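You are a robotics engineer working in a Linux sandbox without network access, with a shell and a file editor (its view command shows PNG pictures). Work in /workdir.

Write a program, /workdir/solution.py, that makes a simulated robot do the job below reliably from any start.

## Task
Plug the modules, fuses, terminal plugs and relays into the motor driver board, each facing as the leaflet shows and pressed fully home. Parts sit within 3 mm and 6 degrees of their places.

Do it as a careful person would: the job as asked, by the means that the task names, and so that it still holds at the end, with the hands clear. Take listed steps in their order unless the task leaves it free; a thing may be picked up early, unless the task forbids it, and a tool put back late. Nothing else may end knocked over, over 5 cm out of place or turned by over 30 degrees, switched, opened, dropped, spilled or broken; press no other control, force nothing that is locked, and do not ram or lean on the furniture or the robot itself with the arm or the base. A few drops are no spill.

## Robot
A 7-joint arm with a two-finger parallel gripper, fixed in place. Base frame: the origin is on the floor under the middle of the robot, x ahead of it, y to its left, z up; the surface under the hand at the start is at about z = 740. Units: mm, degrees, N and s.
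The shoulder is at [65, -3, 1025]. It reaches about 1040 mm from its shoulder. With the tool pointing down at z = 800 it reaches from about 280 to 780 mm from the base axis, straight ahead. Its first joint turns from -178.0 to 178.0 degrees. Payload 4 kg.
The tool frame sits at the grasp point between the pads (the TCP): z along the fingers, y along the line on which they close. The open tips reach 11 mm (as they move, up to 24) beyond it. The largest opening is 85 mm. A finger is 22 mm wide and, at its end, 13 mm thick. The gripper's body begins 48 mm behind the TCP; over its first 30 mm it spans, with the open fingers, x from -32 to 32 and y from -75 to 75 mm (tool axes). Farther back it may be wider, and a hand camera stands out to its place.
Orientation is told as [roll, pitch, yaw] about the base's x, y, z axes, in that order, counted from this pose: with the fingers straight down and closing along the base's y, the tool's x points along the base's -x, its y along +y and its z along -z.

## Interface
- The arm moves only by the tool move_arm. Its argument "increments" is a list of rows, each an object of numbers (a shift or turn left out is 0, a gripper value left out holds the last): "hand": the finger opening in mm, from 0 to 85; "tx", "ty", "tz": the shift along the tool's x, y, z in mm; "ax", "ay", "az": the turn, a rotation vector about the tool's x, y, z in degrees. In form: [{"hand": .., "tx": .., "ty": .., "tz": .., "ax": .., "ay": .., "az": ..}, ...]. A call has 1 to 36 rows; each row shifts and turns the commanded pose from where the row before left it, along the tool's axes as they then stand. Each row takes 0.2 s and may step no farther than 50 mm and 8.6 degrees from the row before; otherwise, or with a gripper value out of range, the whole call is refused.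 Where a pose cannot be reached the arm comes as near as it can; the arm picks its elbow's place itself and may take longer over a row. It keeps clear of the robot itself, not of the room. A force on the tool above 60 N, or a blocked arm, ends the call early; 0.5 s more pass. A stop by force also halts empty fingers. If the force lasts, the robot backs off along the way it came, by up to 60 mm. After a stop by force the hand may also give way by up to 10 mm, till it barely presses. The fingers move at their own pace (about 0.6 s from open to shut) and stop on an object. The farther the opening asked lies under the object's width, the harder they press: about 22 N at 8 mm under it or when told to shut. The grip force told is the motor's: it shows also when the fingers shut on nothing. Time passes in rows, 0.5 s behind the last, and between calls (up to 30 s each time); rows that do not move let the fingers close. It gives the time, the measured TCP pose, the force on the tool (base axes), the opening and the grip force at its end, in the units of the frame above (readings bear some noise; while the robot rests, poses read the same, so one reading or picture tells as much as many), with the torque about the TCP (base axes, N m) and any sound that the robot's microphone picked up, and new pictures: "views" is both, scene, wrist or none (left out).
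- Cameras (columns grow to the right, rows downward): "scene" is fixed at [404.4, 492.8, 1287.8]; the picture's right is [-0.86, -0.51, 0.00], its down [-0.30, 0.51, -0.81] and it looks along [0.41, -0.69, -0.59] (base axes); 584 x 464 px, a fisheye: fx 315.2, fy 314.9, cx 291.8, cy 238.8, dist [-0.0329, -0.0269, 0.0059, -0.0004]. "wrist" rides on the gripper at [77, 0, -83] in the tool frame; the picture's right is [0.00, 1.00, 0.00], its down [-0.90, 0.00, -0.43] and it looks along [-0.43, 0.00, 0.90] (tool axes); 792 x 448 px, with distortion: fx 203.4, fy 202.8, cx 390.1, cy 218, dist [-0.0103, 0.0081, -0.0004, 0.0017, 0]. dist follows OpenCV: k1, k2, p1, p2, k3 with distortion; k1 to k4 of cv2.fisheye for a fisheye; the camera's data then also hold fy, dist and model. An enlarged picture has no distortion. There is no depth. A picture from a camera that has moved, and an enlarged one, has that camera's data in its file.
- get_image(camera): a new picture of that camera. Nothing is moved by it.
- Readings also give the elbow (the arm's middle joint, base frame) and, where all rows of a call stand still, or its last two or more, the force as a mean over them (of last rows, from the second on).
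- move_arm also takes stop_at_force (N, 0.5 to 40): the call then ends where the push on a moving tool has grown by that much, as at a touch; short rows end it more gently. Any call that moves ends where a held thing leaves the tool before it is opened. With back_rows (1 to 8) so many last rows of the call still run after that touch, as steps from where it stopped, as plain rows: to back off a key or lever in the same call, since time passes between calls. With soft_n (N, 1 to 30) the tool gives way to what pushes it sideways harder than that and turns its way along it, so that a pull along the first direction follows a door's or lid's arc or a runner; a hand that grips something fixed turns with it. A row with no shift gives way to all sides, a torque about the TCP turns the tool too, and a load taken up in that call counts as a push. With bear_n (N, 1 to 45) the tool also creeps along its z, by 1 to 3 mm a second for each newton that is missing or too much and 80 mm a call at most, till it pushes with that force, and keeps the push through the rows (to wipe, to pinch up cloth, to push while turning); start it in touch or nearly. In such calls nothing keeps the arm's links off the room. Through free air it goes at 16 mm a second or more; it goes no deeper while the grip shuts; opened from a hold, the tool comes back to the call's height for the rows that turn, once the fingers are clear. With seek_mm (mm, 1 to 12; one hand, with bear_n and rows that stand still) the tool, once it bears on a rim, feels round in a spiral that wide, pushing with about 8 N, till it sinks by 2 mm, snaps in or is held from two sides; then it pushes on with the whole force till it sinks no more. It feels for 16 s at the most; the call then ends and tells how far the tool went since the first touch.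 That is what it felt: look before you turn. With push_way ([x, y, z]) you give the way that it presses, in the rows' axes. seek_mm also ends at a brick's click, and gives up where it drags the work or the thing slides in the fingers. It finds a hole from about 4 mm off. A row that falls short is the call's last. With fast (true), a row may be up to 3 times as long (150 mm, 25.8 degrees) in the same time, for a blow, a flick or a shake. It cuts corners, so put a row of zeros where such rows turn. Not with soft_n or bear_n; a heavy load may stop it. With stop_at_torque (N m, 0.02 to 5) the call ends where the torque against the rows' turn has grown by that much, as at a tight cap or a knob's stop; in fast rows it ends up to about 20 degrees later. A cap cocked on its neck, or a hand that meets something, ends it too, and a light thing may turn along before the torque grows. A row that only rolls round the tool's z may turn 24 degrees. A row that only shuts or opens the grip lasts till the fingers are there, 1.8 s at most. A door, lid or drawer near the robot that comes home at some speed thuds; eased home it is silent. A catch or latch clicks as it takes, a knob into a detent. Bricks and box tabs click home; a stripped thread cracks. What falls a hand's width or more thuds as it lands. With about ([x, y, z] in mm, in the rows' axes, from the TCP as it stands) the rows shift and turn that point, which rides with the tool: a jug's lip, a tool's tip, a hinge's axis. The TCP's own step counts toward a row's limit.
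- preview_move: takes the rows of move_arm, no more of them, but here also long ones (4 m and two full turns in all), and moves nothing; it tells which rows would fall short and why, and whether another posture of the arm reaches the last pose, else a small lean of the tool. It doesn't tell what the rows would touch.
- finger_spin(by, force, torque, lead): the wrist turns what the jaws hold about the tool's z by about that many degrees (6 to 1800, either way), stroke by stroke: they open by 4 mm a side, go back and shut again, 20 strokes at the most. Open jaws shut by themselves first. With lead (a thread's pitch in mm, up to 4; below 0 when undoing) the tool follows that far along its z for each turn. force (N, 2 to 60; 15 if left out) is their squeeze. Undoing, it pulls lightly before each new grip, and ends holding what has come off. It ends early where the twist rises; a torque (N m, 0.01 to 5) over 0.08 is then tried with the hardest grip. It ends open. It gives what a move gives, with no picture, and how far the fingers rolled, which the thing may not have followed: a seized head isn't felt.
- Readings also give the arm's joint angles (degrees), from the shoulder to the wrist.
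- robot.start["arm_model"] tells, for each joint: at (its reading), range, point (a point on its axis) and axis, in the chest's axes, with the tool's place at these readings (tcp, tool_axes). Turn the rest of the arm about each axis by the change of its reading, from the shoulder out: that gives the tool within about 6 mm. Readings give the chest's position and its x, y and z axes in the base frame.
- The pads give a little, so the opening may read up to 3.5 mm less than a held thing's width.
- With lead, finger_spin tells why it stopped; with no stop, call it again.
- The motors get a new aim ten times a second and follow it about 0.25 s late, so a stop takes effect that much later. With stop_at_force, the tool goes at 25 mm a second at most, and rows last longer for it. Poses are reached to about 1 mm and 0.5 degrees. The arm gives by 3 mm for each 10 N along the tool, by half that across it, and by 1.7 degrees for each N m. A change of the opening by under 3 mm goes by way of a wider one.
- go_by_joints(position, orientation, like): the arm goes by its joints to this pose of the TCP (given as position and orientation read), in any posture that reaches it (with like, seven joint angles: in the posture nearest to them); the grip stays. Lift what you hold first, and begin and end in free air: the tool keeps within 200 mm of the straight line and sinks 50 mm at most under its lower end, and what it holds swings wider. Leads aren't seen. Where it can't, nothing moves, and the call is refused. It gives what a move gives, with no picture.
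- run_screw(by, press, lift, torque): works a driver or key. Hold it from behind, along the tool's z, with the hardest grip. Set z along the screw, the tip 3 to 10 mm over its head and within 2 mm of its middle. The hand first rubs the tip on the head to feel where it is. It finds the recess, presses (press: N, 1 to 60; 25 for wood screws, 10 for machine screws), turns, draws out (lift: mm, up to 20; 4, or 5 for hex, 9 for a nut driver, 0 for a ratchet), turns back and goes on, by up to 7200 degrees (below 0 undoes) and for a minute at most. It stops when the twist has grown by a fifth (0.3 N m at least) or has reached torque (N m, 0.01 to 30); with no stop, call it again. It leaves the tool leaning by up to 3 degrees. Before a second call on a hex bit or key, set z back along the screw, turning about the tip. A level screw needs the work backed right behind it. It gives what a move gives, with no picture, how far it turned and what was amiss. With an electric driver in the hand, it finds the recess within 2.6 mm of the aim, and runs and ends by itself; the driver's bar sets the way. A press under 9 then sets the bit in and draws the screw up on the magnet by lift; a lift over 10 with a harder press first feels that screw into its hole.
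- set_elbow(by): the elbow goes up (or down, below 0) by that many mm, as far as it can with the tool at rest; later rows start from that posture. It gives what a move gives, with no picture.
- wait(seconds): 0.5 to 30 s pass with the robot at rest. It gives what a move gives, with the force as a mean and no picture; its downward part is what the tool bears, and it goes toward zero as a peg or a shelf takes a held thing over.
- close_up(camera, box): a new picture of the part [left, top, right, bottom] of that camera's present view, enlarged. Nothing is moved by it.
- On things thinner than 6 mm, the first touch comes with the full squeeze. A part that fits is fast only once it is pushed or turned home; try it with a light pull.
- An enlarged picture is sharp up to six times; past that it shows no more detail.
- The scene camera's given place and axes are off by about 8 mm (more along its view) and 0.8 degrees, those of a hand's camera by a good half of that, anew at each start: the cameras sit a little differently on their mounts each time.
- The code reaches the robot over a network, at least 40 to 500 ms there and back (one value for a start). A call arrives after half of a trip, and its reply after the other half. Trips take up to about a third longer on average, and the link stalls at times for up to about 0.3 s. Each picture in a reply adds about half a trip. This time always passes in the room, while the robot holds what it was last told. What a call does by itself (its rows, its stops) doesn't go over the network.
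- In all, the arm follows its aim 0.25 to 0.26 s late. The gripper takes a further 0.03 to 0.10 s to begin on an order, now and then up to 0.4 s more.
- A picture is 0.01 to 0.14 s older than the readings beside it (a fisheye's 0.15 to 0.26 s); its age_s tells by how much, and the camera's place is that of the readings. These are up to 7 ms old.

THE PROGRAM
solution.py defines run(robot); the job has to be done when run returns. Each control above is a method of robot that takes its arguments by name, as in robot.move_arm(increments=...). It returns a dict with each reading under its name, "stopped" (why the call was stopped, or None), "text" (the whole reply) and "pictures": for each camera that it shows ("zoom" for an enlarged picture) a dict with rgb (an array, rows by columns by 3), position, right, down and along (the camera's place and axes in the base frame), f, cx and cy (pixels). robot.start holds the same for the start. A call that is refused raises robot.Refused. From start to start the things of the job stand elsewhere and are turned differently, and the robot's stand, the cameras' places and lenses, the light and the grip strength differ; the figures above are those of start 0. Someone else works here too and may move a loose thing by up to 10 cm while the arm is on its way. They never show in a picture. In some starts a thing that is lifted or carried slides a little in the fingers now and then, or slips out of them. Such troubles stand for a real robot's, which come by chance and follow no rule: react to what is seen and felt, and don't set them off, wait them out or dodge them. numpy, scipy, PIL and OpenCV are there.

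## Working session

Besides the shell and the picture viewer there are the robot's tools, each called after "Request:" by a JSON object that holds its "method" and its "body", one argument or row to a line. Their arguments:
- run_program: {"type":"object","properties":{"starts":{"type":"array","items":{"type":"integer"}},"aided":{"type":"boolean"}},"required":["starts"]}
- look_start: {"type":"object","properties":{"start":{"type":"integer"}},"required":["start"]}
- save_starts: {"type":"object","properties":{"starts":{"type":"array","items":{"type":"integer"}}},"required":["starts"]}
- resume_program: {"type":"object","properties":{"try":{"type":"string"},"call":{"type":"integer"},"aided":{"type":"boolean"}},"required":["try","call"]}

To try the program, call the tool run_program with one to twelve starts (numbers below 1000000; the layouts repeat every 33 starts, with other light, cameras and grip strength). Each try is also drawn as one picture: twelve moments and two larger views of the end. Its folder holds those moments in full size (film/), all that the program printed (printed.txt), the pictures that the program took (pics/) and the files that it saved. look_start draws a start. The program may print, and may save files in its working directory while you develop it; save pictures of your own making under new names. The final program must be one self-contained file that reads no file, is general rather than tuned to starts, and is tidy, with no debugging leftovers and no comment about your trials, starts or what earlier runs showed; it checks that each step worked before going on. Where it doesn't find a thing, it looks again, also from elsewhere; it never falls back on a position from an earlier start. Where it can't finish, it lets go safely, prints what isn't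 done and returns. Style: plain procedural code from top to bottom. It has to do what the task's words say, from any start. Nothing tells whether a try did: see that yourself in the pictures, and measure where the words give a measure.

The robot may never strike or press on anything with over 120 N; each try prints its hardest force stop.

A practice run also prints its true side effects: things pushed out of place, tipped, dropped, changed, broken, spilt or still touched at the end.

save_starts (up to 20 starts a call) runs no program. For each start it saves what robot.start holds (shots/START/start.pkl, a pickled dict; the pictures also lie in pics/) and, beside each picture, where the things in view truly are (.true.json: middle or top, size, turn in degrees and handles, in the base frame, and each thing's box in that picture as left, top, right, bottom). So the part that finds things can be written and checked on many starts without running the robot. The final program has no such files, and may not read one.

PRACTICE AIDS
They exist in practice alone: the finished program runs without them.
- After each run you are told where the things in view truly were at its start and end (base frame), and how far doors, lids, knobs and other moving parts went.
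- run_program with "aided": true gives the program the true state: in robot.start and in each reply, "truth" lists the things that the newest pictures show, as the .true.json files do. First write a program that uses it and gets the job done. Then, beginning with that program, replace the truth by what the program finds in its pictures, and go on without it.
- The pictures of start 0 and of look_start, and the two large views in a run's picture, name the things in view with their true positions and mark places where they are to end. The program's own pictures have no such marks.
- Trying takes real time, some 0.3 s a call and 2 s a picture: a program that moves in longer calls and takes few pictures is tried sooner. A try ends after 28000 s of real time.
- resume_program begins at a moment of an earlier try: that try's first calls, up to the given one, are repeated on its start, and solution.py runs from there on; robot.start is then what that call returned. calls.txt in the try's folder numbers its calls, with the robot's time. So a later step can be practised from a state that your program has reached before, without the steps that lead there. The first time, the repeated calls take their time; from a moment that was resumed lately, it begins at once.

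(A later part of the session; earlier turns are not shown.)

```bash
cd /workdir; cat src/40*.py src/60*.py
```

```text
# ---------------------------------------------------------------------------------------------
# Moving
# ---------------------------------------------------------------------------------------------

ROW_KEYS = ("tx", "ty", "tz", "ax", "ay", "az")


class Setback(Exception):
    """A step didn't work out; the part has to be looked at and planned for again."""


def note(reply):
    axes = Rotation.from_euler("xyz", reply["orientation"], degrees=True).as_matrix() @ TOOL_DOWN
    job.reading, job.tool = reply, make_pose(axes, reply["position"])
    job.snapped |= "snap" in str(reply.get("heard"))
    if job.held is not None:
        job.held.pose = job.tool @ job.held.grip


def check_hold():
    if job.held is not None and job.reading["opening"] < job.held.width - 4.5:
        job.held, job.aim = None, job.tool
        raise Setback("it slipped out of the fingers")


def rows_through(poses):
    """The rows that take the commanded pose through the poses."""
    steps = inverse(np.array([job.aim] + list(poses[:-1]))) @ np.array(poses)
    turns = Rotation.from_matrix(steps[:, :3, :3]).as_rotvec(degrees=True)
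    return [dict(zip(ROW_KEYS, map(float, row))) for row in np.c_[steps[:, :3, 3], turns]]


def straight(start, end, stride):
    """Poses on the straight way to `end`, at most `stride` mm and a quarter as many degrees apart."""
    distance, angle = apart(start, end)
    count = max(1, int(np.ceil(max(distance / stride, angle / min(max(stride / 4, 1), 8)))))
    shares = np.arange(1, count + 1)[:, None] / count
    return list(twisted(start, np.zeros(3), shares * difference(start, end)))


def follow(poses, opening=None, **options):
    """Move through the poses, one row each; tells whether the arm went on to the end."""
    for first in range(0, len(poses), 36):
        way = np.array([job.aim] + list(poses[first:first + 36]))
        rows = rows_through(way[1:])
        if opening is not None:
            rows[0]["hand"] = float(opening)
        note(job.robot.move_arm(increments=rows, **options))
        check_hold()
        if job.reading["stopped"]:
            fine = np.array([pose for pair in zip(way, way[1:]) for pose in straight(*pair, 0.3)])
            job.aim = fine[np.linalg.norm(fine[:, :3, 3] - job.tool[:3, 3], axis=1).argmin()]
            if apart(job.aim, job.tool)[0] > 2 or apart(job.aim, job.tool)[1] > 1:
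                job.aim = job.tool
            return False
        job.aim = way[-1]
    return True


def correct_aim(gain):
    """Draw the estimate of the commanded pose towards the pose that the free tool has taken."""
    job.aim = twisted(job.aim, np.zeros(3), gain * difference(job.aim, job.tool))


def slide(goal, stride=20, opening=None):
    """Move straight through free air."""
    arrived = follow(straight(job.aim, goal, stride) + [goal], opening)
    correct_aim(0.35)
    return arrived


def edge_to(goal, tolerance):
    """Get to a nearby pose within a tolerance, if the joints allow that."""
    for _ in range(6):
        follow([goal] * 2)
        if apart(job.tool, goal)[0] < tolerance or job.reading["stopped"]:
            break
        correct_aim(0.6)
        tolerance *= 1.15


def feel(goal, force, stride=2):
    """Move straight until something pushes back; tells whether it did."""
    return not follow(straight(job.aim, goal, stride), stop_at_force=force)


def set_fingers(opening, rows=4):
    follow([job.aim] * rows, opening)


def to_polar(pose, last_joint):
    """Radius, bearing and height about the shoulder, the tool's lean (2) and its roll."""
    x, y, z = pose[:3, 3] - job.shoulder
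    bearing = np.degrees(np.arctan2(y, x))
    axes = turn("z", -bearing) @ pose[:3, :3]
    lean = unit(np.cross(-UP, axes[:, 2])) * np.arccos(np.clip(-axes[2, 2], -1, 1))
    level = Rotation.from_rotvec(-lean).as_matrix() @ axes
    roll = np.degrees(np.arctan2(level[1, 0], level[0, 0]))
    roll += 360 * np.round((last_joint - roll) / 360)
    return np.array([np.hypot(x, y), bearing, z, *np.degrees(lean[:2]), roll])


def from_polar(polar):
    radius, bearing, height = polar[:, :3].T
    lean = Rotation.from_rotvec(np.c_[polar[:, 3:5], 0 * radius], degrees=True).as_matrix()
    frame = turn("z", bearing)
    return make_pose(frame @ lean @ turn("z", polar[:, 5] + 180) @ TOOL_DOWN,
                     job.shoulder + radius[:, None] * frame[:, :, 0] + height[:, None] * UP)


def row_lengths(poses):
    """How many full rows it takes from each pose to the next."""
    steps = inverse(poses[:-1]) @ poses[1:]
    return np.maximum(np.linalg.norm(steps[:, :3, 3], axis=1) / 46,
                      np.degrees(Rotation.from_matrix(steps[:, :3, :3]).magnitude()) / 7.9)


def route(stations):
    """Poses, a quarter of a row apart, through stations in polar form, slowing down at each."""
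    poses = [from_polar(stations[0][None])[0]]
    for start, end in zip(stations, stations[1:]):
        shares = np.linspace(0, 1, 21)
        way = np.r_[0, np.cumsum(row_lengths(from_polar(start + shares[:, None] * (end - start))))]
        if way[-1] > 0.01:
            rows = int(np.ceil(way[-1] + 0.6))
            pace = np.repeat(np.r_[np.ones(rows - 1), 0.4], 4)
            shares = np.interp(np.cumsum(pace) / pace.sum() * way[-1], way, shares)
            poses += list(from_polar(start + shares[:, None] * (end - start)))
    return np.array(poses)


def room_around(poses, openings, bodies, enough):
    """The least gap between the bodies and the hand with what it holds, at each pose."""
    boxes = np.r_[finger_boxes(min(openings), max(openings)), hand_boxes(max(openings))]
    gaps = clearance(poses, boxes, bodies, enough)
    if job.held is not None:
        solid = KINDS[job.held.name].solid
        gaps = np.minimum(gaps, clearance(poses @ job.held.grip, solid, bodies, enough))
    return gaps


def keeps_clear(poses, openings, bodies, margin=14):
    """Whether a way keeps a margin from the bodies; near its ends it may be as close as they are."""
    gaps = room_around(poses, openings, bodies, margin)
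    way = np.r_[0, np.cumsum(row_lengths(poses))]
    needed = np.minimum(np.minimum(gaps[0] + 3 * way, gaps[-1] + 3 * (way[-1] - way)), margin)
    return (gaps >= needed - 3).all()


def routes(goal):
    """Ways to a goal, the direct one first, then higher ones and those nearer to the robot."""
    start = to_polar(job.aim, job.reading["joint angles"][6])
    end = to_polar(goal, posture(goal[None])[0][0, 6])
    yield [start, end]
    for height in job.table - job.shoulder[2] + np.array([90, 110, 135, 180, 250]):
        above = [np.r_[polar[:2], max(polar[2], height), polar[3:]] for polar in (start, end)]
        yield [start, *above, end]
        upright = [np.r_[np.clip(polar[0], 380, 520), polar[1], height, 0, 0, polar[5]]
                   for polar in above]
        yield [start, above[0], upright[0], above[1], end]
        yield [start, above[0], upright[1], above[1], end]
        yield [start, above[0], *upright, above[1], end]


def falls_short(poses):
    """Whether the arm itself says that it couldn't follow the poses."""
    picks = np.unique(np.linspace(0, len(poses) - 1, 36).round().astype(int))
    try:
        reply = job.robot.preview_move(increments=rows_through([poses[pick] for pick in picks]))
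    except job.robot.Refused:
        return True
    return "would fall short" in reply


def travel(goal, opening=None):
    """Go to a pose on a way that is free and within reach."""
    openings = [job.reading["opening"]] + [opening] * (opening is not None)
    for stations in routes(goal):
        poses = route(stations)
        if len(poses) < 2:
            return slide(goal, opening=opening)
        rows = list(poses[4::4])
        if not (keeps_clear(poses, openings, [table_body(TALLEST_PART)])
                and keeps_clear(poses, openings, surroundings(but=job.held))
                and np.isfinite(posture(poses[4::2])[1]).all() and not falls_short(rows)):
            continue
        arrived = follow(rows + [goal], opening)
        distance, angle = apart(job.tool, goal)
        correct_aim(0.8 if distance < 4 and angle < 2 else 1)
        if not arrived or distance > 8 or angle > 4:
            raise Setback(f"the arm was stopped on its way ({job.reading['stopped']})")
        return
    raise Setback("there is no free way for the arm")


# ---------------------------------------------------------------------------------------------
# Choosing how to grip
# ---------------------------------------------------------------------------------------------

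HOVER = 50  # how far above a grip the hand arrives and leaves


def pad_fits(face, along, aside):
    """Places for a pad on a face's points: how far it goes along and aside, and the grip's weakness."""
    depths, sides = face @ along, face @ aside
    step = max(np.ptp(depths) / 14, 0.7)
    tips, offsets = (values.ravel() for values in np.meshgrid(
        np.arange(depths.min() + 2.5, depths.max() + 2, step),
        np.arange(-12, 12.1, 2) + (sides.min() + sides.max()) / 2))
    touched = ((depths < tips[:, None]) & (depths > tips[:, None] - 30)
               & (abs(sides - offsets[:, None]) < FINGER_WIDTH / 2)).astype(float)
    counts = np.maximum(touched.sum(1), 1)
    centres = touched @ face / counts[:, None]
    radii = np.sqrt(np.maximum(touched @ (face ** 2).sum(1) / counts - (centres ** 2).sum(1), 0.1))
    off_axis = np.linalg.norm(centres[:, :2], axis=1)
    off_pad = abs(centres @ aside - offsets)
    weakness = 5 / radii + 12 / np.sqrt(counts) + 0.7 * off_axis / radii + 0.04 * off_pad
    return tips, offsets, weakness


@lru_cache(maxsize=None)
def grasps(name):
    """All ways to grip a kind of part: the tool's poses in its frame, the widths and weaknesses."""
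    kind, found = KINDS[name], []
    for (low, high), closing in itertools.product(kind.grips, (0, 1)):
        width, spans = high[closing] - low[closing], [np.arange(a + 0.35, b, 0.7) for a, b in zip(low, high)]
        spans[closing] = [0]
        face = np.array(list(itertools.product(*spans)))
        across = np.eye(3)[closing]
        for angle in np.arange(-180, 180, 7.5):
            along = turn("xy"[closing], angle) @ -UP
            aside = np.cross(across, along)
            tips, offsets, weakness = pad_fits(face, along, aside)
            points = (np.outer(tips - tip_reach(width), along) + np.outer(offsets, aside)
                      + across * (low + high) / 2)
            for sign in (1, -1):
                poses = make_pose(np.c_[sign * aside, sign * across, along], points)
                boxes = np.r_[finger_boxes(width + 0.2, width + 8), hand_boxes(width)]
                boxes[:, 1, 2] += 1
                good = weakness < min(weakness.min() + 5, 9)
                good[good] = clearance(poses[good], boxes, [(make_pose(), kind.solid)], 1) > 0
                found += [(pose, width, weak, len(found)) for pose, weak in zip(poses[good], weakness[good])]
    poses, widths, weakness, firsts = map(np.array, zip(*found))
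    return SimpleNamespace(poses=poses, widths=widths, weakness=weakness, firsts=firsts)


def lean_of(poses):
    return np.degrees(np.arccos(np.clip(-poses[..., 2, 2], -1, 1)))


def way_out(tools):
    """The direction in which the open fingers come and go: as near to up as their pads allow."""
    return unit(UP - tools[..., 2:3, 1] * tools[..., :3, 1])


def reach_costs(tools):
    """The arm's strain at tool poses and above them; infinite where it can't get there."""
    costs = np.where(lean_of(tools) < 66, 0.0, np.inf)
    for height in (0, HOVER):
        some = np.isfinite(costs)
        if some.any():
            costs[some] += posture(shifted(tools[some], height * UP))[1]
    return costs


def room_costs(tools, widths, openings, bodies, least=0.35):
    """How tight it is for the hand at tool poses and on its way there; infinite where it collides."""
    costs = np.zeros(len(tools))
    for width, opening in set(zip(widths, openings)):
        for height in (0, 6, 15, 30, HOVER):
            some = np.flatnonzero((widths == width) & (openings == opening) & np.isfinite(costs))
            if not len(some):
                break
            poses = shifted(tools[some], height * way_out(tools[some]))
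            fingers = clearance(poses, finger_boxes(opening if height else width, opening), bodies, 2.5)
            hand = clearance(poses, hand_boxes(opening), bodies, 8)
            tight = np.where((fingers > least) & (hand > 3), 0.3 * (2.5 - fingers) + 0.15 * (8 - hand), np.inf)
            costs[some] = np.maximum(costs[some], tight)
    return costs


def seat_of(spot):
    """The pose of the part that sits at one of the PLACES."""
    _, name, x, y = spot
    return job.board @ make_pose(position=[x, y, SOCKETS[KINDS[name].socket][2]])


def seats(name, seat):
    return [seat, seat @ make_pose(turn("z", 180))] if KINDS[name].symmetric else [seat]


def seating_costs(part, seat, poses, widths):
    """The cost of pushing a part into a seat with each of some grasps."""
    tools = seat @ poses
    costs = reach_costs(tools) + (lean_of(tools) / 40) ** 2
    some = np.isfinite(costs)
    costs[some] += room_costs(tools[some], widths[some], widths[some] + 6, surroundings(part))
    return costs


def lying_poses(name, point):
    """The poses in which a part may be set down at a point of the table, and their risks."""
    kind, poses, risks = KINDS[name], [], []
    for index, (down, tip) in enumerate(rests(name)):
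        if tip > 7:
            pose = levelled(make_pose(position=-kind.middle), kind.middle, down)
            pose = shifted(pose, -place(pose, kind.hull)[:, 2].min() * UP)
            poses += list(make_pose(turn("z", np.arange(0, 360, 20)), point) @ pose)
            risks += [2.5 + 20 / tip + 4 * job.toppled[name, index]] * 18
    return np.array(poses), np.array(risks)


def outlook(part, seat, point):
    """What it costs to get a part into a seat, with or without setting it down at a point.

    Gives, for each grasp, the cost of seating it and of setting it down first; and, for each way
    of lying there, the pose, the cost from there on and the best next grasp.
    """
    options = grasps(part.name)
    direct = np.min([seating_costs(part, pose, options.poses, options.widths)
                     for pose in seats(part.name, seat)], axis=0) + options.weakness
    lying, risks = lying_poses(part.name, point)
    leaders, groups = np.unique(options.firsts, return_inverse=True)
    holds = np.empty((len(lying), len(direct)), np.float32)
    for first in range(0, len(lying), 18):
        tools = lying[first] @ options.poses
        costs = np.where(lean_of(tools) < 58, 0.5 * (lean_of(tools) / 45) ** 2, np.inf)
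        some = np.isfinite(costs)
        costs[some] += room_costs(tools[some], options.widths[some], options.widths[some] + 10,
                                  [table_body()])
        turned = (lying[first:first + 18, None] @ options.poses[leaders]).reshape(-1, 4, 4)
        holds[first:first + 18] = costs + reach_costs(turned).reshape(18, -1)[:, groups]
    onward = direct
    for _ in range(2):
        values = risks + (holds + onward).min(1)
        following = (holds + onward).argmin(1)
        aside = (holds + values[:, None]).min(0) + 0.6 * options.weakness
        onward = np.minimum(direct, aside)
    return SimpleNamespace(direct=direct, aside=aside, lying=lying, values=values, following=following)


def picking_costs(part, tools, widths, openings):
    """The cost of taking hold of a loose part at each of some tool poses."""
    costs = 0.5 * (lean_of(tools) / 45) ** 2 + reach_costs(tools)
    some = np.isfinite(costs)
    costs[some] += room_costs(tools[some], widths[some], openings[some], surroundings(part))
    for failure in part.failed:
        costs += 3 * (np.einsum("nij,ij->n", tools[:, :3, :3], failure[:3, :3]) > 2.85)
    return costs


def plan_grip(part, seat):
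    """The best way to take hold of a part squarely for a seat, or None."""
    options = grasps(part.name)
    ahead = outlook(part, seat, free_spots(middle_of(part), part)[0])
    onward, tools, plans = np.minimum(ahead.direct, ahead.aside), part.pose @ options.poses, []
    for spare in (4.5, 2):
        openings = options.widths + 2 * spare
        costs = onward + picking_costs(part, tools, options.widths, openings) + 2 / spare
        best = costs.argmin()
        plans.append(SimpleNamespace(
            part=part, tool=tools[best], width=options.widths[best], opening=openings[best],
            cost=costs[best], direct=ahead.direct[best] <= ahead.aside[best]))
    plan = min(plans, key=lambda plan: plan.cost)
    return plan if np.isfinite(plan.cost) else None


def pinches(points, tips):
    """How the fingers would close on a part's points, with their tips' middle at some poses.

    Gives the tool poses that are centred on the part, its widths there and the holds' weaknesses.
    """
    local = place_many(inverse(tips), points)
    depth = np.minimum(FINGER_WIDTH / 2 - abs(local[..., 0]), -local[..., 2])
    across = local[..., 1]
    low, outer_low = (np.where(depth > least, across, 50).min(1) for least in (1, -1))
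    high, outer_high = (np.where(depth > least, across, -50).max(1) for least in (1, -1))
    sides = [(depth > 1) & (abs(across - end[:, None]) < 0.8) for end in (low, high)]
    counts = np.maximum([side.sum(1) for side in sides], 1)
    first, second = (np.einsum("np,npi->ni", side, local) / count[:, None]
                     for side, count in zip(sides, counts))
    askew = np.linalg.norm((first - second)[:, ::2], axis=1) / np.maximum(high - low, 0.1)
    off_middle = np.linalg.norm(((first + second) / 2 - local.mean(1))[:, ::2], axis=1)
    weakness = (30 * np.minimum(askew, 1) ** 2 + 9 / np.sqrt(counts.min(0)) + 0.15 * off_middle
                + 0.7 * np.clip(outer_high - outer_low - (high - low), 0, 9) + 20 * (high - low < 3))
    widths = np.clip(np.ceil(outer_high - outer_low), 3, 75)
    offsets = np.c_[0 * low, (outer_low + outer_high) / 2, -tip_reach(widths)]
    return tips @ make_pose(position=offsets), widths, weakness


def plan_pinch(part):
    """Any hold, square or not, by which a part can be lifted out of a tight spot; or None."""
    kind, bodies = KINDS[part.name], surroundings(part)
    points = place(part.pose, filling(kind.solid, np.sqrt(kind.area) / 11))

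    def score(tips):
        tools, widths, weakness = pinches(points, tips)
        gaps = np.minimum(clearance(tools, finger_boxes(widths - 1, widths + 4), bodies, 1.5),
                          clearance(tools, hand_boxes(50), bodies, 6) - 4.5)
        return 5 * gaps - weakness - np.minimum(reach_costs(tools), 12) - abs(tools[:, 2, 1]) * 4

    heading, roll, lean = job.random.uniform([0, -10, -60], [360, 10, 60], (1500, 3)).T
    axes = turn("z", heading) @ turn("x", roll) @ turn("y", lean) @ TOOL_DOWN
    corner_first = np.clip(30 * axes[:, 2:, 0], -9, 9) * axes[:, :, 0] + 2 * axes[:, :, 2]
    tips = make_pose(axes, middle_of(part) + corner_first)
    tips, values = climb(score, tips, np.zeros(3), [(150, 4, 8, 3), (60, 8, 5, 1.5), (40, 8, 2, 0.6)])
    tools, widths, _ = pinches(points, tips)
    costs = picking_costs(part, tools, widths, widths + 4) - values
    best = costs.argmin()
    if costs[best] > 14:
        return None
    return SimpleNamespace(part=part, tool=tools[best], width=widths[best], opening=widths[best] + 4,
                           cost=costs[best], direct=False)


def resting_places(part, seat):
    """Tool poses that set the held part down well for its next grip, the best first."""
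    options, bodies = grasps(part.name), surroundings(part)
    spots = free_spots(middle_of(part), part)
    for _ in range(3):
        ahead = outlook(part, seat, spots[0])
        tools, widths = ahead.lying @ inverse(part.grip), np.full(len(ahead.lying), part.width)
        costs = (np.minimum(ahead.values, 60) + reach_costs(tools) + 0.5 * (lean_of(tools) / 45) ** 2
                 + room_costs(tools, widths, widths + 8, bodies, least=-3))
        widths = options.widths[ahead.following]
        costs += np.minimum(room_costs(ahead.lying @ options.poses[ahead.following], widths,
                                       widths + 9, bodies), 6)
        costs += abs(posture(tools)[0] - job.reading["joint angles"]).max(1) / 300
        yield from (tools[choice] for choice in np.argsort(costs)[:3] if np.isfinite(costs[choice]))
        spots = spots[np.linalg.norm(spots - spots[0], axis=1) > 90]
    yield from places_as_it_hangs(part)


def places_as_it_hangs(part):
    """Tool poses that bring the held part down on a free spot without tipping it."""
    middle, tips = middle_of(part), corners(finger_boxes(part.width, part.width)).reshape(-1, 3)
    lowest = np.r_[place(part.pose, KINDS[part.name].hull), place(job.tool, tips)][:, 2].min()
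    hanging = shifted(job.tool, -np.r_[middle[:2], lowest - 0.5])
    for spot in free_spots(middle, part)[:60:12]:
        tools = make_pose(turn("z", np.arange(0, 360, 20)), spot) @ hanging
        widths = np.full(len(tools), part.width)
        costs = reach_costs(tools) + room_costs(tools, widths, widths + 8, surroundings(part), -3)
        if np.isfinite(costs.min()):
            yield tools[costs.argmin()]
```

```bash
cd /workdir; cat src/50*.py
```

```text
# ---------------------------------------------------------------------------------------------
# Finding the board, the leaflet and the parts
# ---------------------------------------------------------------------------------------------

ON_TABLE = np.diag([0.0, 0, 1, 1, 1, 0])  # the twists that keep a thing flat on the table
SIGHT_ANGLE = 12  # between the tool's axis and the line of sight to what is looked at
PART_COLOURS = sorted({COLOUR[kind.colour] for kind in KINDS.values()})


def aimed(heading, slant, point, distance, roll=0):
    """Tool poses in which the camera sees a point from a distance, clear of the fingers.

    The line of sight leans by `slant` towards `heading` (the top of the picture), by `roll` aside.
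    """
    axes = turn("z", heading + 180) @ turn("y", slant) @ turn("x", roll) @ TOOL_DOWN
    eyes = point - distance * axes[..., 2]
    axes = axes @ turn("y", SIGHT_ANGLE)
    return make_pose(axes, eyes - axes @ job.mount[:3, 3])


def bearing_of(point):
    x, y, _ = point - job.shoulder
    return np.degrees(np.arctan2(y, x))


def survey(round_):
    """Pictures of the whole table from high above; each round has other points of view."""
    stations = [(bearing, 430, 0) for bearing in (58, 7, -44)]
    stations += [(bearing, 740, 17) for bearing in (-30, -5, 20, 45)]
    rise = max(job.table + 350 - job.aim[2, 3], 0) * (job.leaflet is None)
    slide(shifted(job.aim, rise * UP), 30)
    views = []
    for bearing, radius, slant in stations[::1 if bearing_of(job.tool[:3, 3]) > 0 else -1]:
        point = job.shoulder + radius * turn("z", bearing + 9 * np.sin(2 * round_))[:, 0]
        point[2] = job.table
        pose = aimed(bearing + 30 * np.sin(2 * round_), slant + 6 * round_, point, 450 + 2 * slant)
        try:
            travel(pose, 85)
        except Setback:
            continue
        views.append(look(point, 480))
    return views


def commonest_colour(views):
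    """The colour that most of the pictures' pixels have."""
    pixels = np.vstack([view.rgb[::6, ::6].reshape(-1, 3) for view in views])
    logs = np.log(pixels + 8)
    hues = logs[:, [0, 2]] - logs[:, [1]]
    alike = np.ones(len(pixels), bool)
    for radius in (0.15, 0.08, 0.05):
        alike = np.linalg.norm(hues - np.median(hues[alike], axis=0), axis=1) < radius
    return np.median(pixels[alike], axis=0)


def grid(length, width, spacing):
    """Points that fill a rectangle round the origin."""
    xs, ys = (np.linspace(-size / 2, size / 2, int(size / spacing) + 2) for size in (length, width))
    return np.array([(x, y, 0) for x in xs for y in ys])


def rim(length, width, spacing):
    return edge_points(np.array([box(0, 0, length, width, 0, 0)]), spacing)[0]


def fit_standing(marks, views, height):
    """The pose of a large thing that faces the robot more or less.

    A mark is some of its points, a colour (None for any but the table's), and +1 if the points
    have that colour or -1 if they don't.
    """
    layers = []
    for view in views:
        tone = tones(cv2.resize(view.rgb, None, fx=0.5, fy=0.5, interpolation=cv2.INTER_AREA))
        table = likeness(tone, COLOUR["table"])
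        lens = np.diag([view.focal / 2, view.focal / 2, 1])
        lens[:2, 2] = (view.centre + 0.5) / 2 + 0.5
        for points, colour, sign in marks:
            values = 2 - table if colour is None else likeness(tone, COLOUR[colour]) - table - 1
            values = cv2.GaussianBlur(np.clip(values, -1, 1), (0, 0), 1)
            layers.append((lens @ inverse(view.camera)[:3], points, np.pad(sign * values, 1)))

    def score(poses):
        total = np.zeros(len(poses))
        for projection, points, values in layers:
            matrix = projection @ poses
            image = np.swapaxes(matrix[:, :, :3] @ points.T + matrix[:, :, 3:], 1, 2)
            total += lookup(values, image[..., :2] / np.maximum(image[..., 2:], 1)).sum(1)
        return total

    positions = job.random.uniform([380, -350, height], [950, 450, height], (6000, 3))
    poses = make_pose(turn("z", job.random.uniform(-140, -40, len(positions))), positions)
    stages = [(150, 5, 8, 30), (50, 8, 3, 10), (10, 20, 0.8, 3)]
    return climb(score, poses, np.zeros(3), stages, ON_TABLE)[0][0]


def find_board(views):
    marks = [(np.r_[grid(260, 160, 30), rim(274, 174, 15)], "board", 1),
             (rim(286, 186, 15), "board", -1)]
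    for low, high in FIXTURE.boxes[:2]:
        centre, (length, width, _) = np.r_[(low + high)[:2] / 2, high[2]], high - low
        marks += [(centre + rim(length - 10, width - 10, 20), "tray", 1),
                  (centre + rim(length + 10, width + 10, 20), "tray", -1)]
    return fit_standing(marks, views, job.table + BOARD_HEIGHT)


def find_leaflet(views):
    sheet = make_pose(turn("x", 90 - LEAFLET_LEAN)) @ make_pose(position=[0, LEAFLET_LENGTH / 2, 0])
    inner, outer = (rim(LEAFLET_WIDTH + grow, LEAFLET_LENGTH + grow, 10) for grow in (-8, 14))
    face = grid(LEAFLET_WIDTH - 30, LEAFLET_LENGTH - 30, 45)
    marks = [(place(sheet, inner[inner[:, 1] < 60]), "white", 1), (place(sheet, face), None, 1),
             (place(sheet, outer[outer[:, 1] < 60]), None, -1)]
    return fit_standing(marks, views, job.table)


@lru_cache(maxsize=None)
def printed_outlines():
    """Points on the outlines that are printed round the sockets, and the lines' directions."""
    boxes = [box(x, y, *SOCKETS[KINDS[name].socket][3:], 0, 0) for _, name, x, y in PLACES]
    points, _, along = edge_points(np.array(boxes), 2.5)
    return points, along


def outlines_in_view(view, board):
    points = place(board, printed_outlines()[0])
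    sockets = FIXTURE.boxes[-len(PLACES):] + [[-0.6, -0.6, 0], [0.6, 0.6, 0]]
    blockers = [(board, sockets), (view.tool, finger_boxes(view.opening, view.opening))]
    return inside(view, project(view, points), 10) & ~hidden(blockers, view.camera[:3, 3], points)


def apparent_board(view):
    """The board's pose as this one view shows it."""
    red = np.log(view.rgb[..., 0] + 20)
    lines = np.minimum(cv2.morphologyEx(red, cv2.MORPH_TOPHAT, np.ones((7, 7), np.uint8)), 0.6)
    lines = cv2.GaussianBlur(lines, (0, 0), 1.8) - cv2.GaussianBlur(lines, (0, 0), 6)
    points = printed_outlines()[0][outlines_in_view(view, job.board)][::2]

    def score(poses):
        return lookup(lines, project(view, place_many(poses, points))).sum(1)

    twists = job.random.normal(size=(8000, 6)) * [0, 0, 0.01, 7, 7, 7]
    return climb(score, twisted(job.board, np.zeros(3), twists), np.zeros(3),
                 [(60, 8, 0.5, 2), (10, 20, 0.3, 0.7)])[0][0]


def match_outlines(view, board, reach):
    """The outline points that show in a view, their pixels and the lines' normals there."""
    seen = outlines_in_view(view, board)
    points, along = (values[seen] for values in printed_outlines())
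    pixels, normals = image_normals(view, place(board, points), along @ board[:3, :3].T)
    lines = profiles(np.ascontiguousarray(view.rgb[..., 0]), pixels, normals, reach + 3)
    offsets, merit = best_peaks(lines[:, 3:-3], lines[:, 3:-3] - (lines[:, 6:] + lines[:, :-6]) / 2)
    clear = merit > 8
    return points[clear], (pixels + offsets[:, None] * normals)[clear], normals[clear]


def calibrate(views, boards, height=None):
    """Fit the camera's mount and the board's pose to the print; gives the share that agrees.

    `boards` is where the board seems to be in each view, `height` its height if that is known.
    """
    def board_pose(values):
        return twisted(job.board, np.zeros(3), np.r_[0, 0, values[6:10]])

    def misses(values, matches):
        jitters = values[10:].reshape(-1, 3)
        errors = []
        for view, jitter, (points, pixels, normals) in zip(views, jitters, matches):
            camera = shifted(mounted(view.told, values[:6]), jitter)
            seen = project(view, place(board_pose(values), points), camera)
            errors.append(((seen - pixels) * normals).sum(1))
        return errors

    def residuals(values, matches):
        off_level = 0 if height is None else board_pose(values)[2, 3] - height
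        errors = np.concatenate(misses(values, matches))
        return np.r_[errors / (1 + (errors / tolerance) ** 2) ** 0.25, 6 * values[10:], 9 * off_level]

    values = np.r_[job.mount_error, np.zeros(4 + 3 * len(views))]
    for reach, tolerance in ((4, 2.0), (3, 0.6), (3, 0.4)):
        matches = [match_outlines(view, board, reach) for view, board in zip(views, boards)]
        scales = np.r_[[0.01] * 3, [1] * 3, 0.01, np.ones(len(values) - 7)]
        values = least_squares(residuals, values, x_scale=scales, args=(matches,), max_nfev=25).x
        for view in views:
            view.camera = mounted(view.told, values[:6])
        boards = [shifted(board_pose(values), -jitter) for jitter in values[10:].reshape(-1, 3)]
    shares = [np.mean(abs(errors) < 1) for errors in misses(values, matches)]
    job.mount_error, job.board = values[:6], board_pose(values)
    job.table = job.board[2, 3] - BOARD_HEIGHT
    return np.array(shares)


def view_poses(point, distance):
    """Free poses from which the camera sees a point, their directions of view and their costs."""
    heading, slant, roll = np.array(list(itertools.product(
        range(-135, 136, 15), range(-45, 46, 15), range(-40, 41, 20))), float).T
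    poses = aimed(bearing_of(point) + heading, slant, point, distance, roll)
    directions = unit(point - (poses @ job.mount)[:, :3, 3])
    angles, strain = posture(poses)
    lowest = place_many(poses, corners(finger_boxes(85, 85)).reshape(-1, 3))[..., 2].min(1)
    usable = np.isfinite(strain) & (directions[:, 2] < -0.55) & (lowest > job.table + 52)
    usable[usable] = room_around(poses[usable], [85], surroundings(), 20) > 14
    poses, directions, angles, strain = (values[usable] for values in (poses, directions, angles, strain))
    costs = strain + abs(angles - job.reading["joint angles"]).max(1) / 60
    for body_pose, boxes in surroundings()[1:]:
        for aside in np.r_[np.eye(3), -np.eye(3)[:2]] * 7:
            origin = place(inverse(body_pose), point + aside)
            if not ((origin > boxes[:, 0]) & (origin < boxes[:, 1])).all(1).any():
                costs += 0.7 * (cast(boxes, origin, -directions @ body_pose[:3, :3])[0] < distance)
    return poses, directions, costs


def look_anew(point, span, earlier, distance=190, wish=None):
    """A view of a point from another direction than the earlier ones, if possible along `wish`."""
    poses, directions, costs = (np.concatenate(values) for values in zip(
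        view_poses(point, distance), view_poses(point, distance + 70)))
    costs += 1.5 * (np.linalg.norm((poses @ job.mount)[:, :3, 3] - point, axis=1) > distance + 30)
    for view in earlier:
        cosines = directions @ unit(point - view.camera[:3, 3])
        costs += np.maximum(58 - np.degrees(np.arccos(np.clip(cosines, -1, 1))), 0) / 8
    if wish is not None:
        costs -= 4 * directions @ wish
    for choice in np.argsort(costs)[:40:5]:
        try:
            travel(poses[choice], 85)
        except Setback:
            continue
        return look(point, span)
    raise Setback("it can't be seen from near by")


def board_views(round_):
    """Views of the board from all round."""
    views = []
    for x, heading, slant in ((-50, -110, -28), (-50, -70, 30), (50, -25, 14), (0, 10, -18),
                              (50, 70, 30), (50, 110, -28)):
        point = place(job.board, np.array([x, 0.0, 0]))
        try:
            travel(aimed(heading + 15 * round_, slant - 5 * round_, point, 215))
        except Setback:
            continue
        views.append(look(point, 150))
    return views


def sightings(views, threshold=1.0):
    """Patches in the views that no known thing explains: their place and their colours' areas."""
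    found = []
    for view in views:
        paint_backdrop(view)
        scale = pixels_per_mm(view, on_level(view, np.array([[396.0, 224.0]]), job.table)[0])
        maps = evidence(view, PART_COLOURS, 2.5 * scale)
        stack = np.array([maps[colour] for colour in PART_COLOURS])
        mask = cv2.GaussianBlur(stack.max(0), (0, 0), 1.6 * scale) > threshold
        count, labels = cv2.connectedComponents(mask.astype(np.uint8))
        for label in range(1, count):
            rows, columns = np.nonzero(labels == label)
            centre = np.array([[columns.mean(), rows.mean()]])
            point = on_level(view, centre, job.table + 9)[0]
            cell = pixels_per_mm(view, point) ** -2
            radius = np.linalg.norm((point - job.shoulder)[:2])
            if 25 < len(rows) * cell < 3500 and 150 < radius < 950 and on_table(point):
                values = stack[:, rows, columns]
                areas = ((values > values.max(0) - 1) & (values > threshold)).sum(1) * cell
                found.append((point, areas))
    spots = []
    for point, areas in sorted(found, key=lambda patch: -patch[1].sum()):
        near = [spot for spot in spots if np.linalg.norm(spot.points[0] - point) < 24]
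        if near:
            near[0].points.append(point)
            near[0].areas = near[0].areas + areas
        else:
            spots.append(SimpleNamespace(points=[point], areas=areas))
    for spot in spots:
        spot.point = np.mean(spot.points, axis=0)
        pixels = [project(view, spot.point) for view in views]
        chances = sum(inside(view, pixel, 4) and lookup(view.backdrop, pixel) != ANY_COLOUR
                      for view, pixel in zip(views, pixels))
        spot.areas = dict(zip(PART_COLOURS, spot.areas / len(spot.points)))
        spot.share = len(spot.points) / max(chances, len(spot.points))
    return spots


def on_table(point):
    """Whether a point lies on the stretch of the table round the board."""
    x, y, _ = place(inverse(job.board), point)
    return abs(x) < 590 and -350 < y < 420


def free_spots(near, but=None, taken=()):
    """Points on the table within easy reach, the roomiest and nearest first."""
    points = grid(400, 1000, 20) + [500, job.board[1, 3], job.table]
    radii = np.linalg.norm((points - job.shoulder)[:, :2], axis=1)
    points = points[(radii > 380) & (radii < 620)]
    bodies = surroundings(but)[1:]
    bodies += [(make_pose(position=point), np.array([box(0, 0, 50, 50, 0, 9)])) for point in taken]
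    gaps = clearance(make_pose(position=points), np.array([box(0, 0, 1, 1, 0, 40)]), bodies, 90)
    return points[np.argsort(np.linalg.norm(points - near, axis=1) - 12 * gaps)]


def feel_table(taken):
    """The table's height, from a light touch of the shut fingers away from the taken points."""
    for spot in free_spots(job.tool[:3, 3], taken=taken)[:40:15]:
        touch = make_pose(turn("z", bearing_of(spot) + 180) @ TOOL_DOWN, spot + tip_reach(0) * UP)
        travel(shifted(touch, 60 * UP), 0)
        touched = (feel(shifted(touch, 6 * UP), 3, stride=5)
                   or feel(shifted(touch, -6 * UP), 3, stride=0.7))
        height = job.tool[2, 3] - tip_reach(0)
        slide(shifted(touch, 60 * UP))
        if touched and abs(height - job.table) < 3:
            return height
    return job.table


def set_up():
    """Find the board and the leaflet and calibrate the camera; gives the views of the table."""
    for round_ in range(3):
        job.table, job.mount_error = TABLE_GUESS, np.zeros(6)
        views = survey(round_)
        if len(views) < 3:
            continue
        job.table_colour = commonest_colour(views)
        job.board, job.leaflet = find_board(views), find_leaflet(views)
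        close = board_views(round_)
        if len(close) < 4 or calibrate(close, [apparent_board(view) for view in close]).min() < 0.7:
            continue
        for view in views:
            view.camera = mounted(view.told, job.mount_error)
        job.leaflet = find_leaflet(views)
        height = feel_table([spot.point for spot in sightings(views)])
        calibrate(close, [job.board] * len(close), height + BOARD_HEIGHT)
        return views
    raise Setback("the board wasn't found")


def missing():
    """The names of the parts that aren't accounted for, with their numbers."""
    return Counter(name for _, name, _, _ in PLACES) - Counter(
        part.name for part in job.loose + job.fitted)


def resemblance(name, spot):
    """How much a patch looks like a kind of part; 0 is the most."""
    kind = KINDS[name]
    own = spot.areas[COLOUR[kind.colour]]
    if kind.colour == "black":
        own = max(own, spot.areas[COLOUR["grey"]])
    foreign = max(spot.areas[COLOUR[colour]] for colour in ("orange", "red", "purple", "green")
                  if colour != kind.colour and (colour, kind.colour) != ("orange", "brown"))
    return np.log(spot.share) - abs(np.log((own + 10) / kind.area)) - foreign / 200


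def overlaps(fit, parts):
    bodies = [part_body(part) for part in parts]
    return clearance(fit.pose[None], KINDS[fit.name].grips, bodies)[0] < -2


def face_hidden(fit):
    """Whether a display lies on its face, so that no view can tell which way round it is."""
    return fit.name == "display module" and fit.pose[2, 2] < -0.7


def inspect(point):
    """Look closely at a point and note the part that lies there; tells whether there is one."""
    views, wish = [], None
    for count in range(1, 5):
        try:
            views.append(look_anew(point, 80, views, wish=wish))
        except Setback:
            return False
        spots = [spot for view in views[-2:] for spot in sightings([view], 0.5)
                 if np.linalg.norm(spot.point - point) < 32]
        names = [name for name in KINDS if any(resemblance(name, spot) > -2 for spot in spots)]
        if count == 1:
            continue
        fits = [search_pose(name, views[-3:], point, 7) for name in names]
        fits = [fit for fit in fits if fit.match > 0.5 and not overlaps(fit, job.loose + job.fitted)]
        if not fits:
            return False
        fit = max(fits, key=lambda fit: fit.merit)
        sure = fit.agreement > 0.5 and (fit.lead > CLEAR_LEAD or face_hidden(fit))
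        if sure or (count == 4 and fit.agreement > 0.38):
            job.loose.append(SimpleNamespace(name=fit.name, pose=fit.pose, failed=[],
                                             lead=fit.lead, confirmed=False))
            return True
        if fit.agreement < 0.25 and count == 3:
            return False
        point, wish = middle_of(fit), -fit.pose[:3, 2] if fit.agreement > 0.38 else None
    return False


def follow_up(views, threshold, least):
    """Inspect the patches in the views that look most like the missing parts, the nearest first."""
    spots, tried = sightings(views, threshold), Counter()
    while True:
        chosen = []
        for name, count in missing().items():
            ranked = sorted(spots, key=lambda spot: -resemblance(name, spot))[:count]
            chosen += [(name, spot) for spot in ranked
                       if resemblance(name, spot) > least and tried[name] < 6]
        if not chosen:
            return
        name, spot = min(chosen, key=lambda pair: np.linalg.norm(pair[1].point - job.tool[:3, 3]))
        known = len(job.loose)
        if inspect(spot.point) and name in missing() and job.loose[-1].name != name:
            if np.linalg.norm(middle_of(job.loose[-1]) - spot.point) > 14:
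                inspect(spot.point)
        tried[name] += len(job.loose) == known
        spots = [other for other in spots if other is not spot and all(
            np.linalg.norm(middle_of(part) - other.point) > 16 for part in job.loose[known:])]


def search_for(name, near=None):
    """Look for a missing part: where it was last, then round there, then all over the table."""
    if near is not None:
        point = np.r_[near[:2], near[2] - above_ground(near) + 8]
        views = []
        for span in (200, 300, 420):
            try:
                views.append(look_anew(point, span, views, distance=0.4 * span + 150, wish=-UP))
            except Setback:
                continue
            follow_up(views, 1.0, -1.5)
            if name not in missing():
                return
        if inspect(point) and name not in missing():
            return
    for round_ in range(3):
        follow_up(survey(round_ + 1 - job.searches % 2), 0.5 if round_ else 1.0, -2.5 - round_)
        if name not in missing():
            return
    job.searches += 1
```

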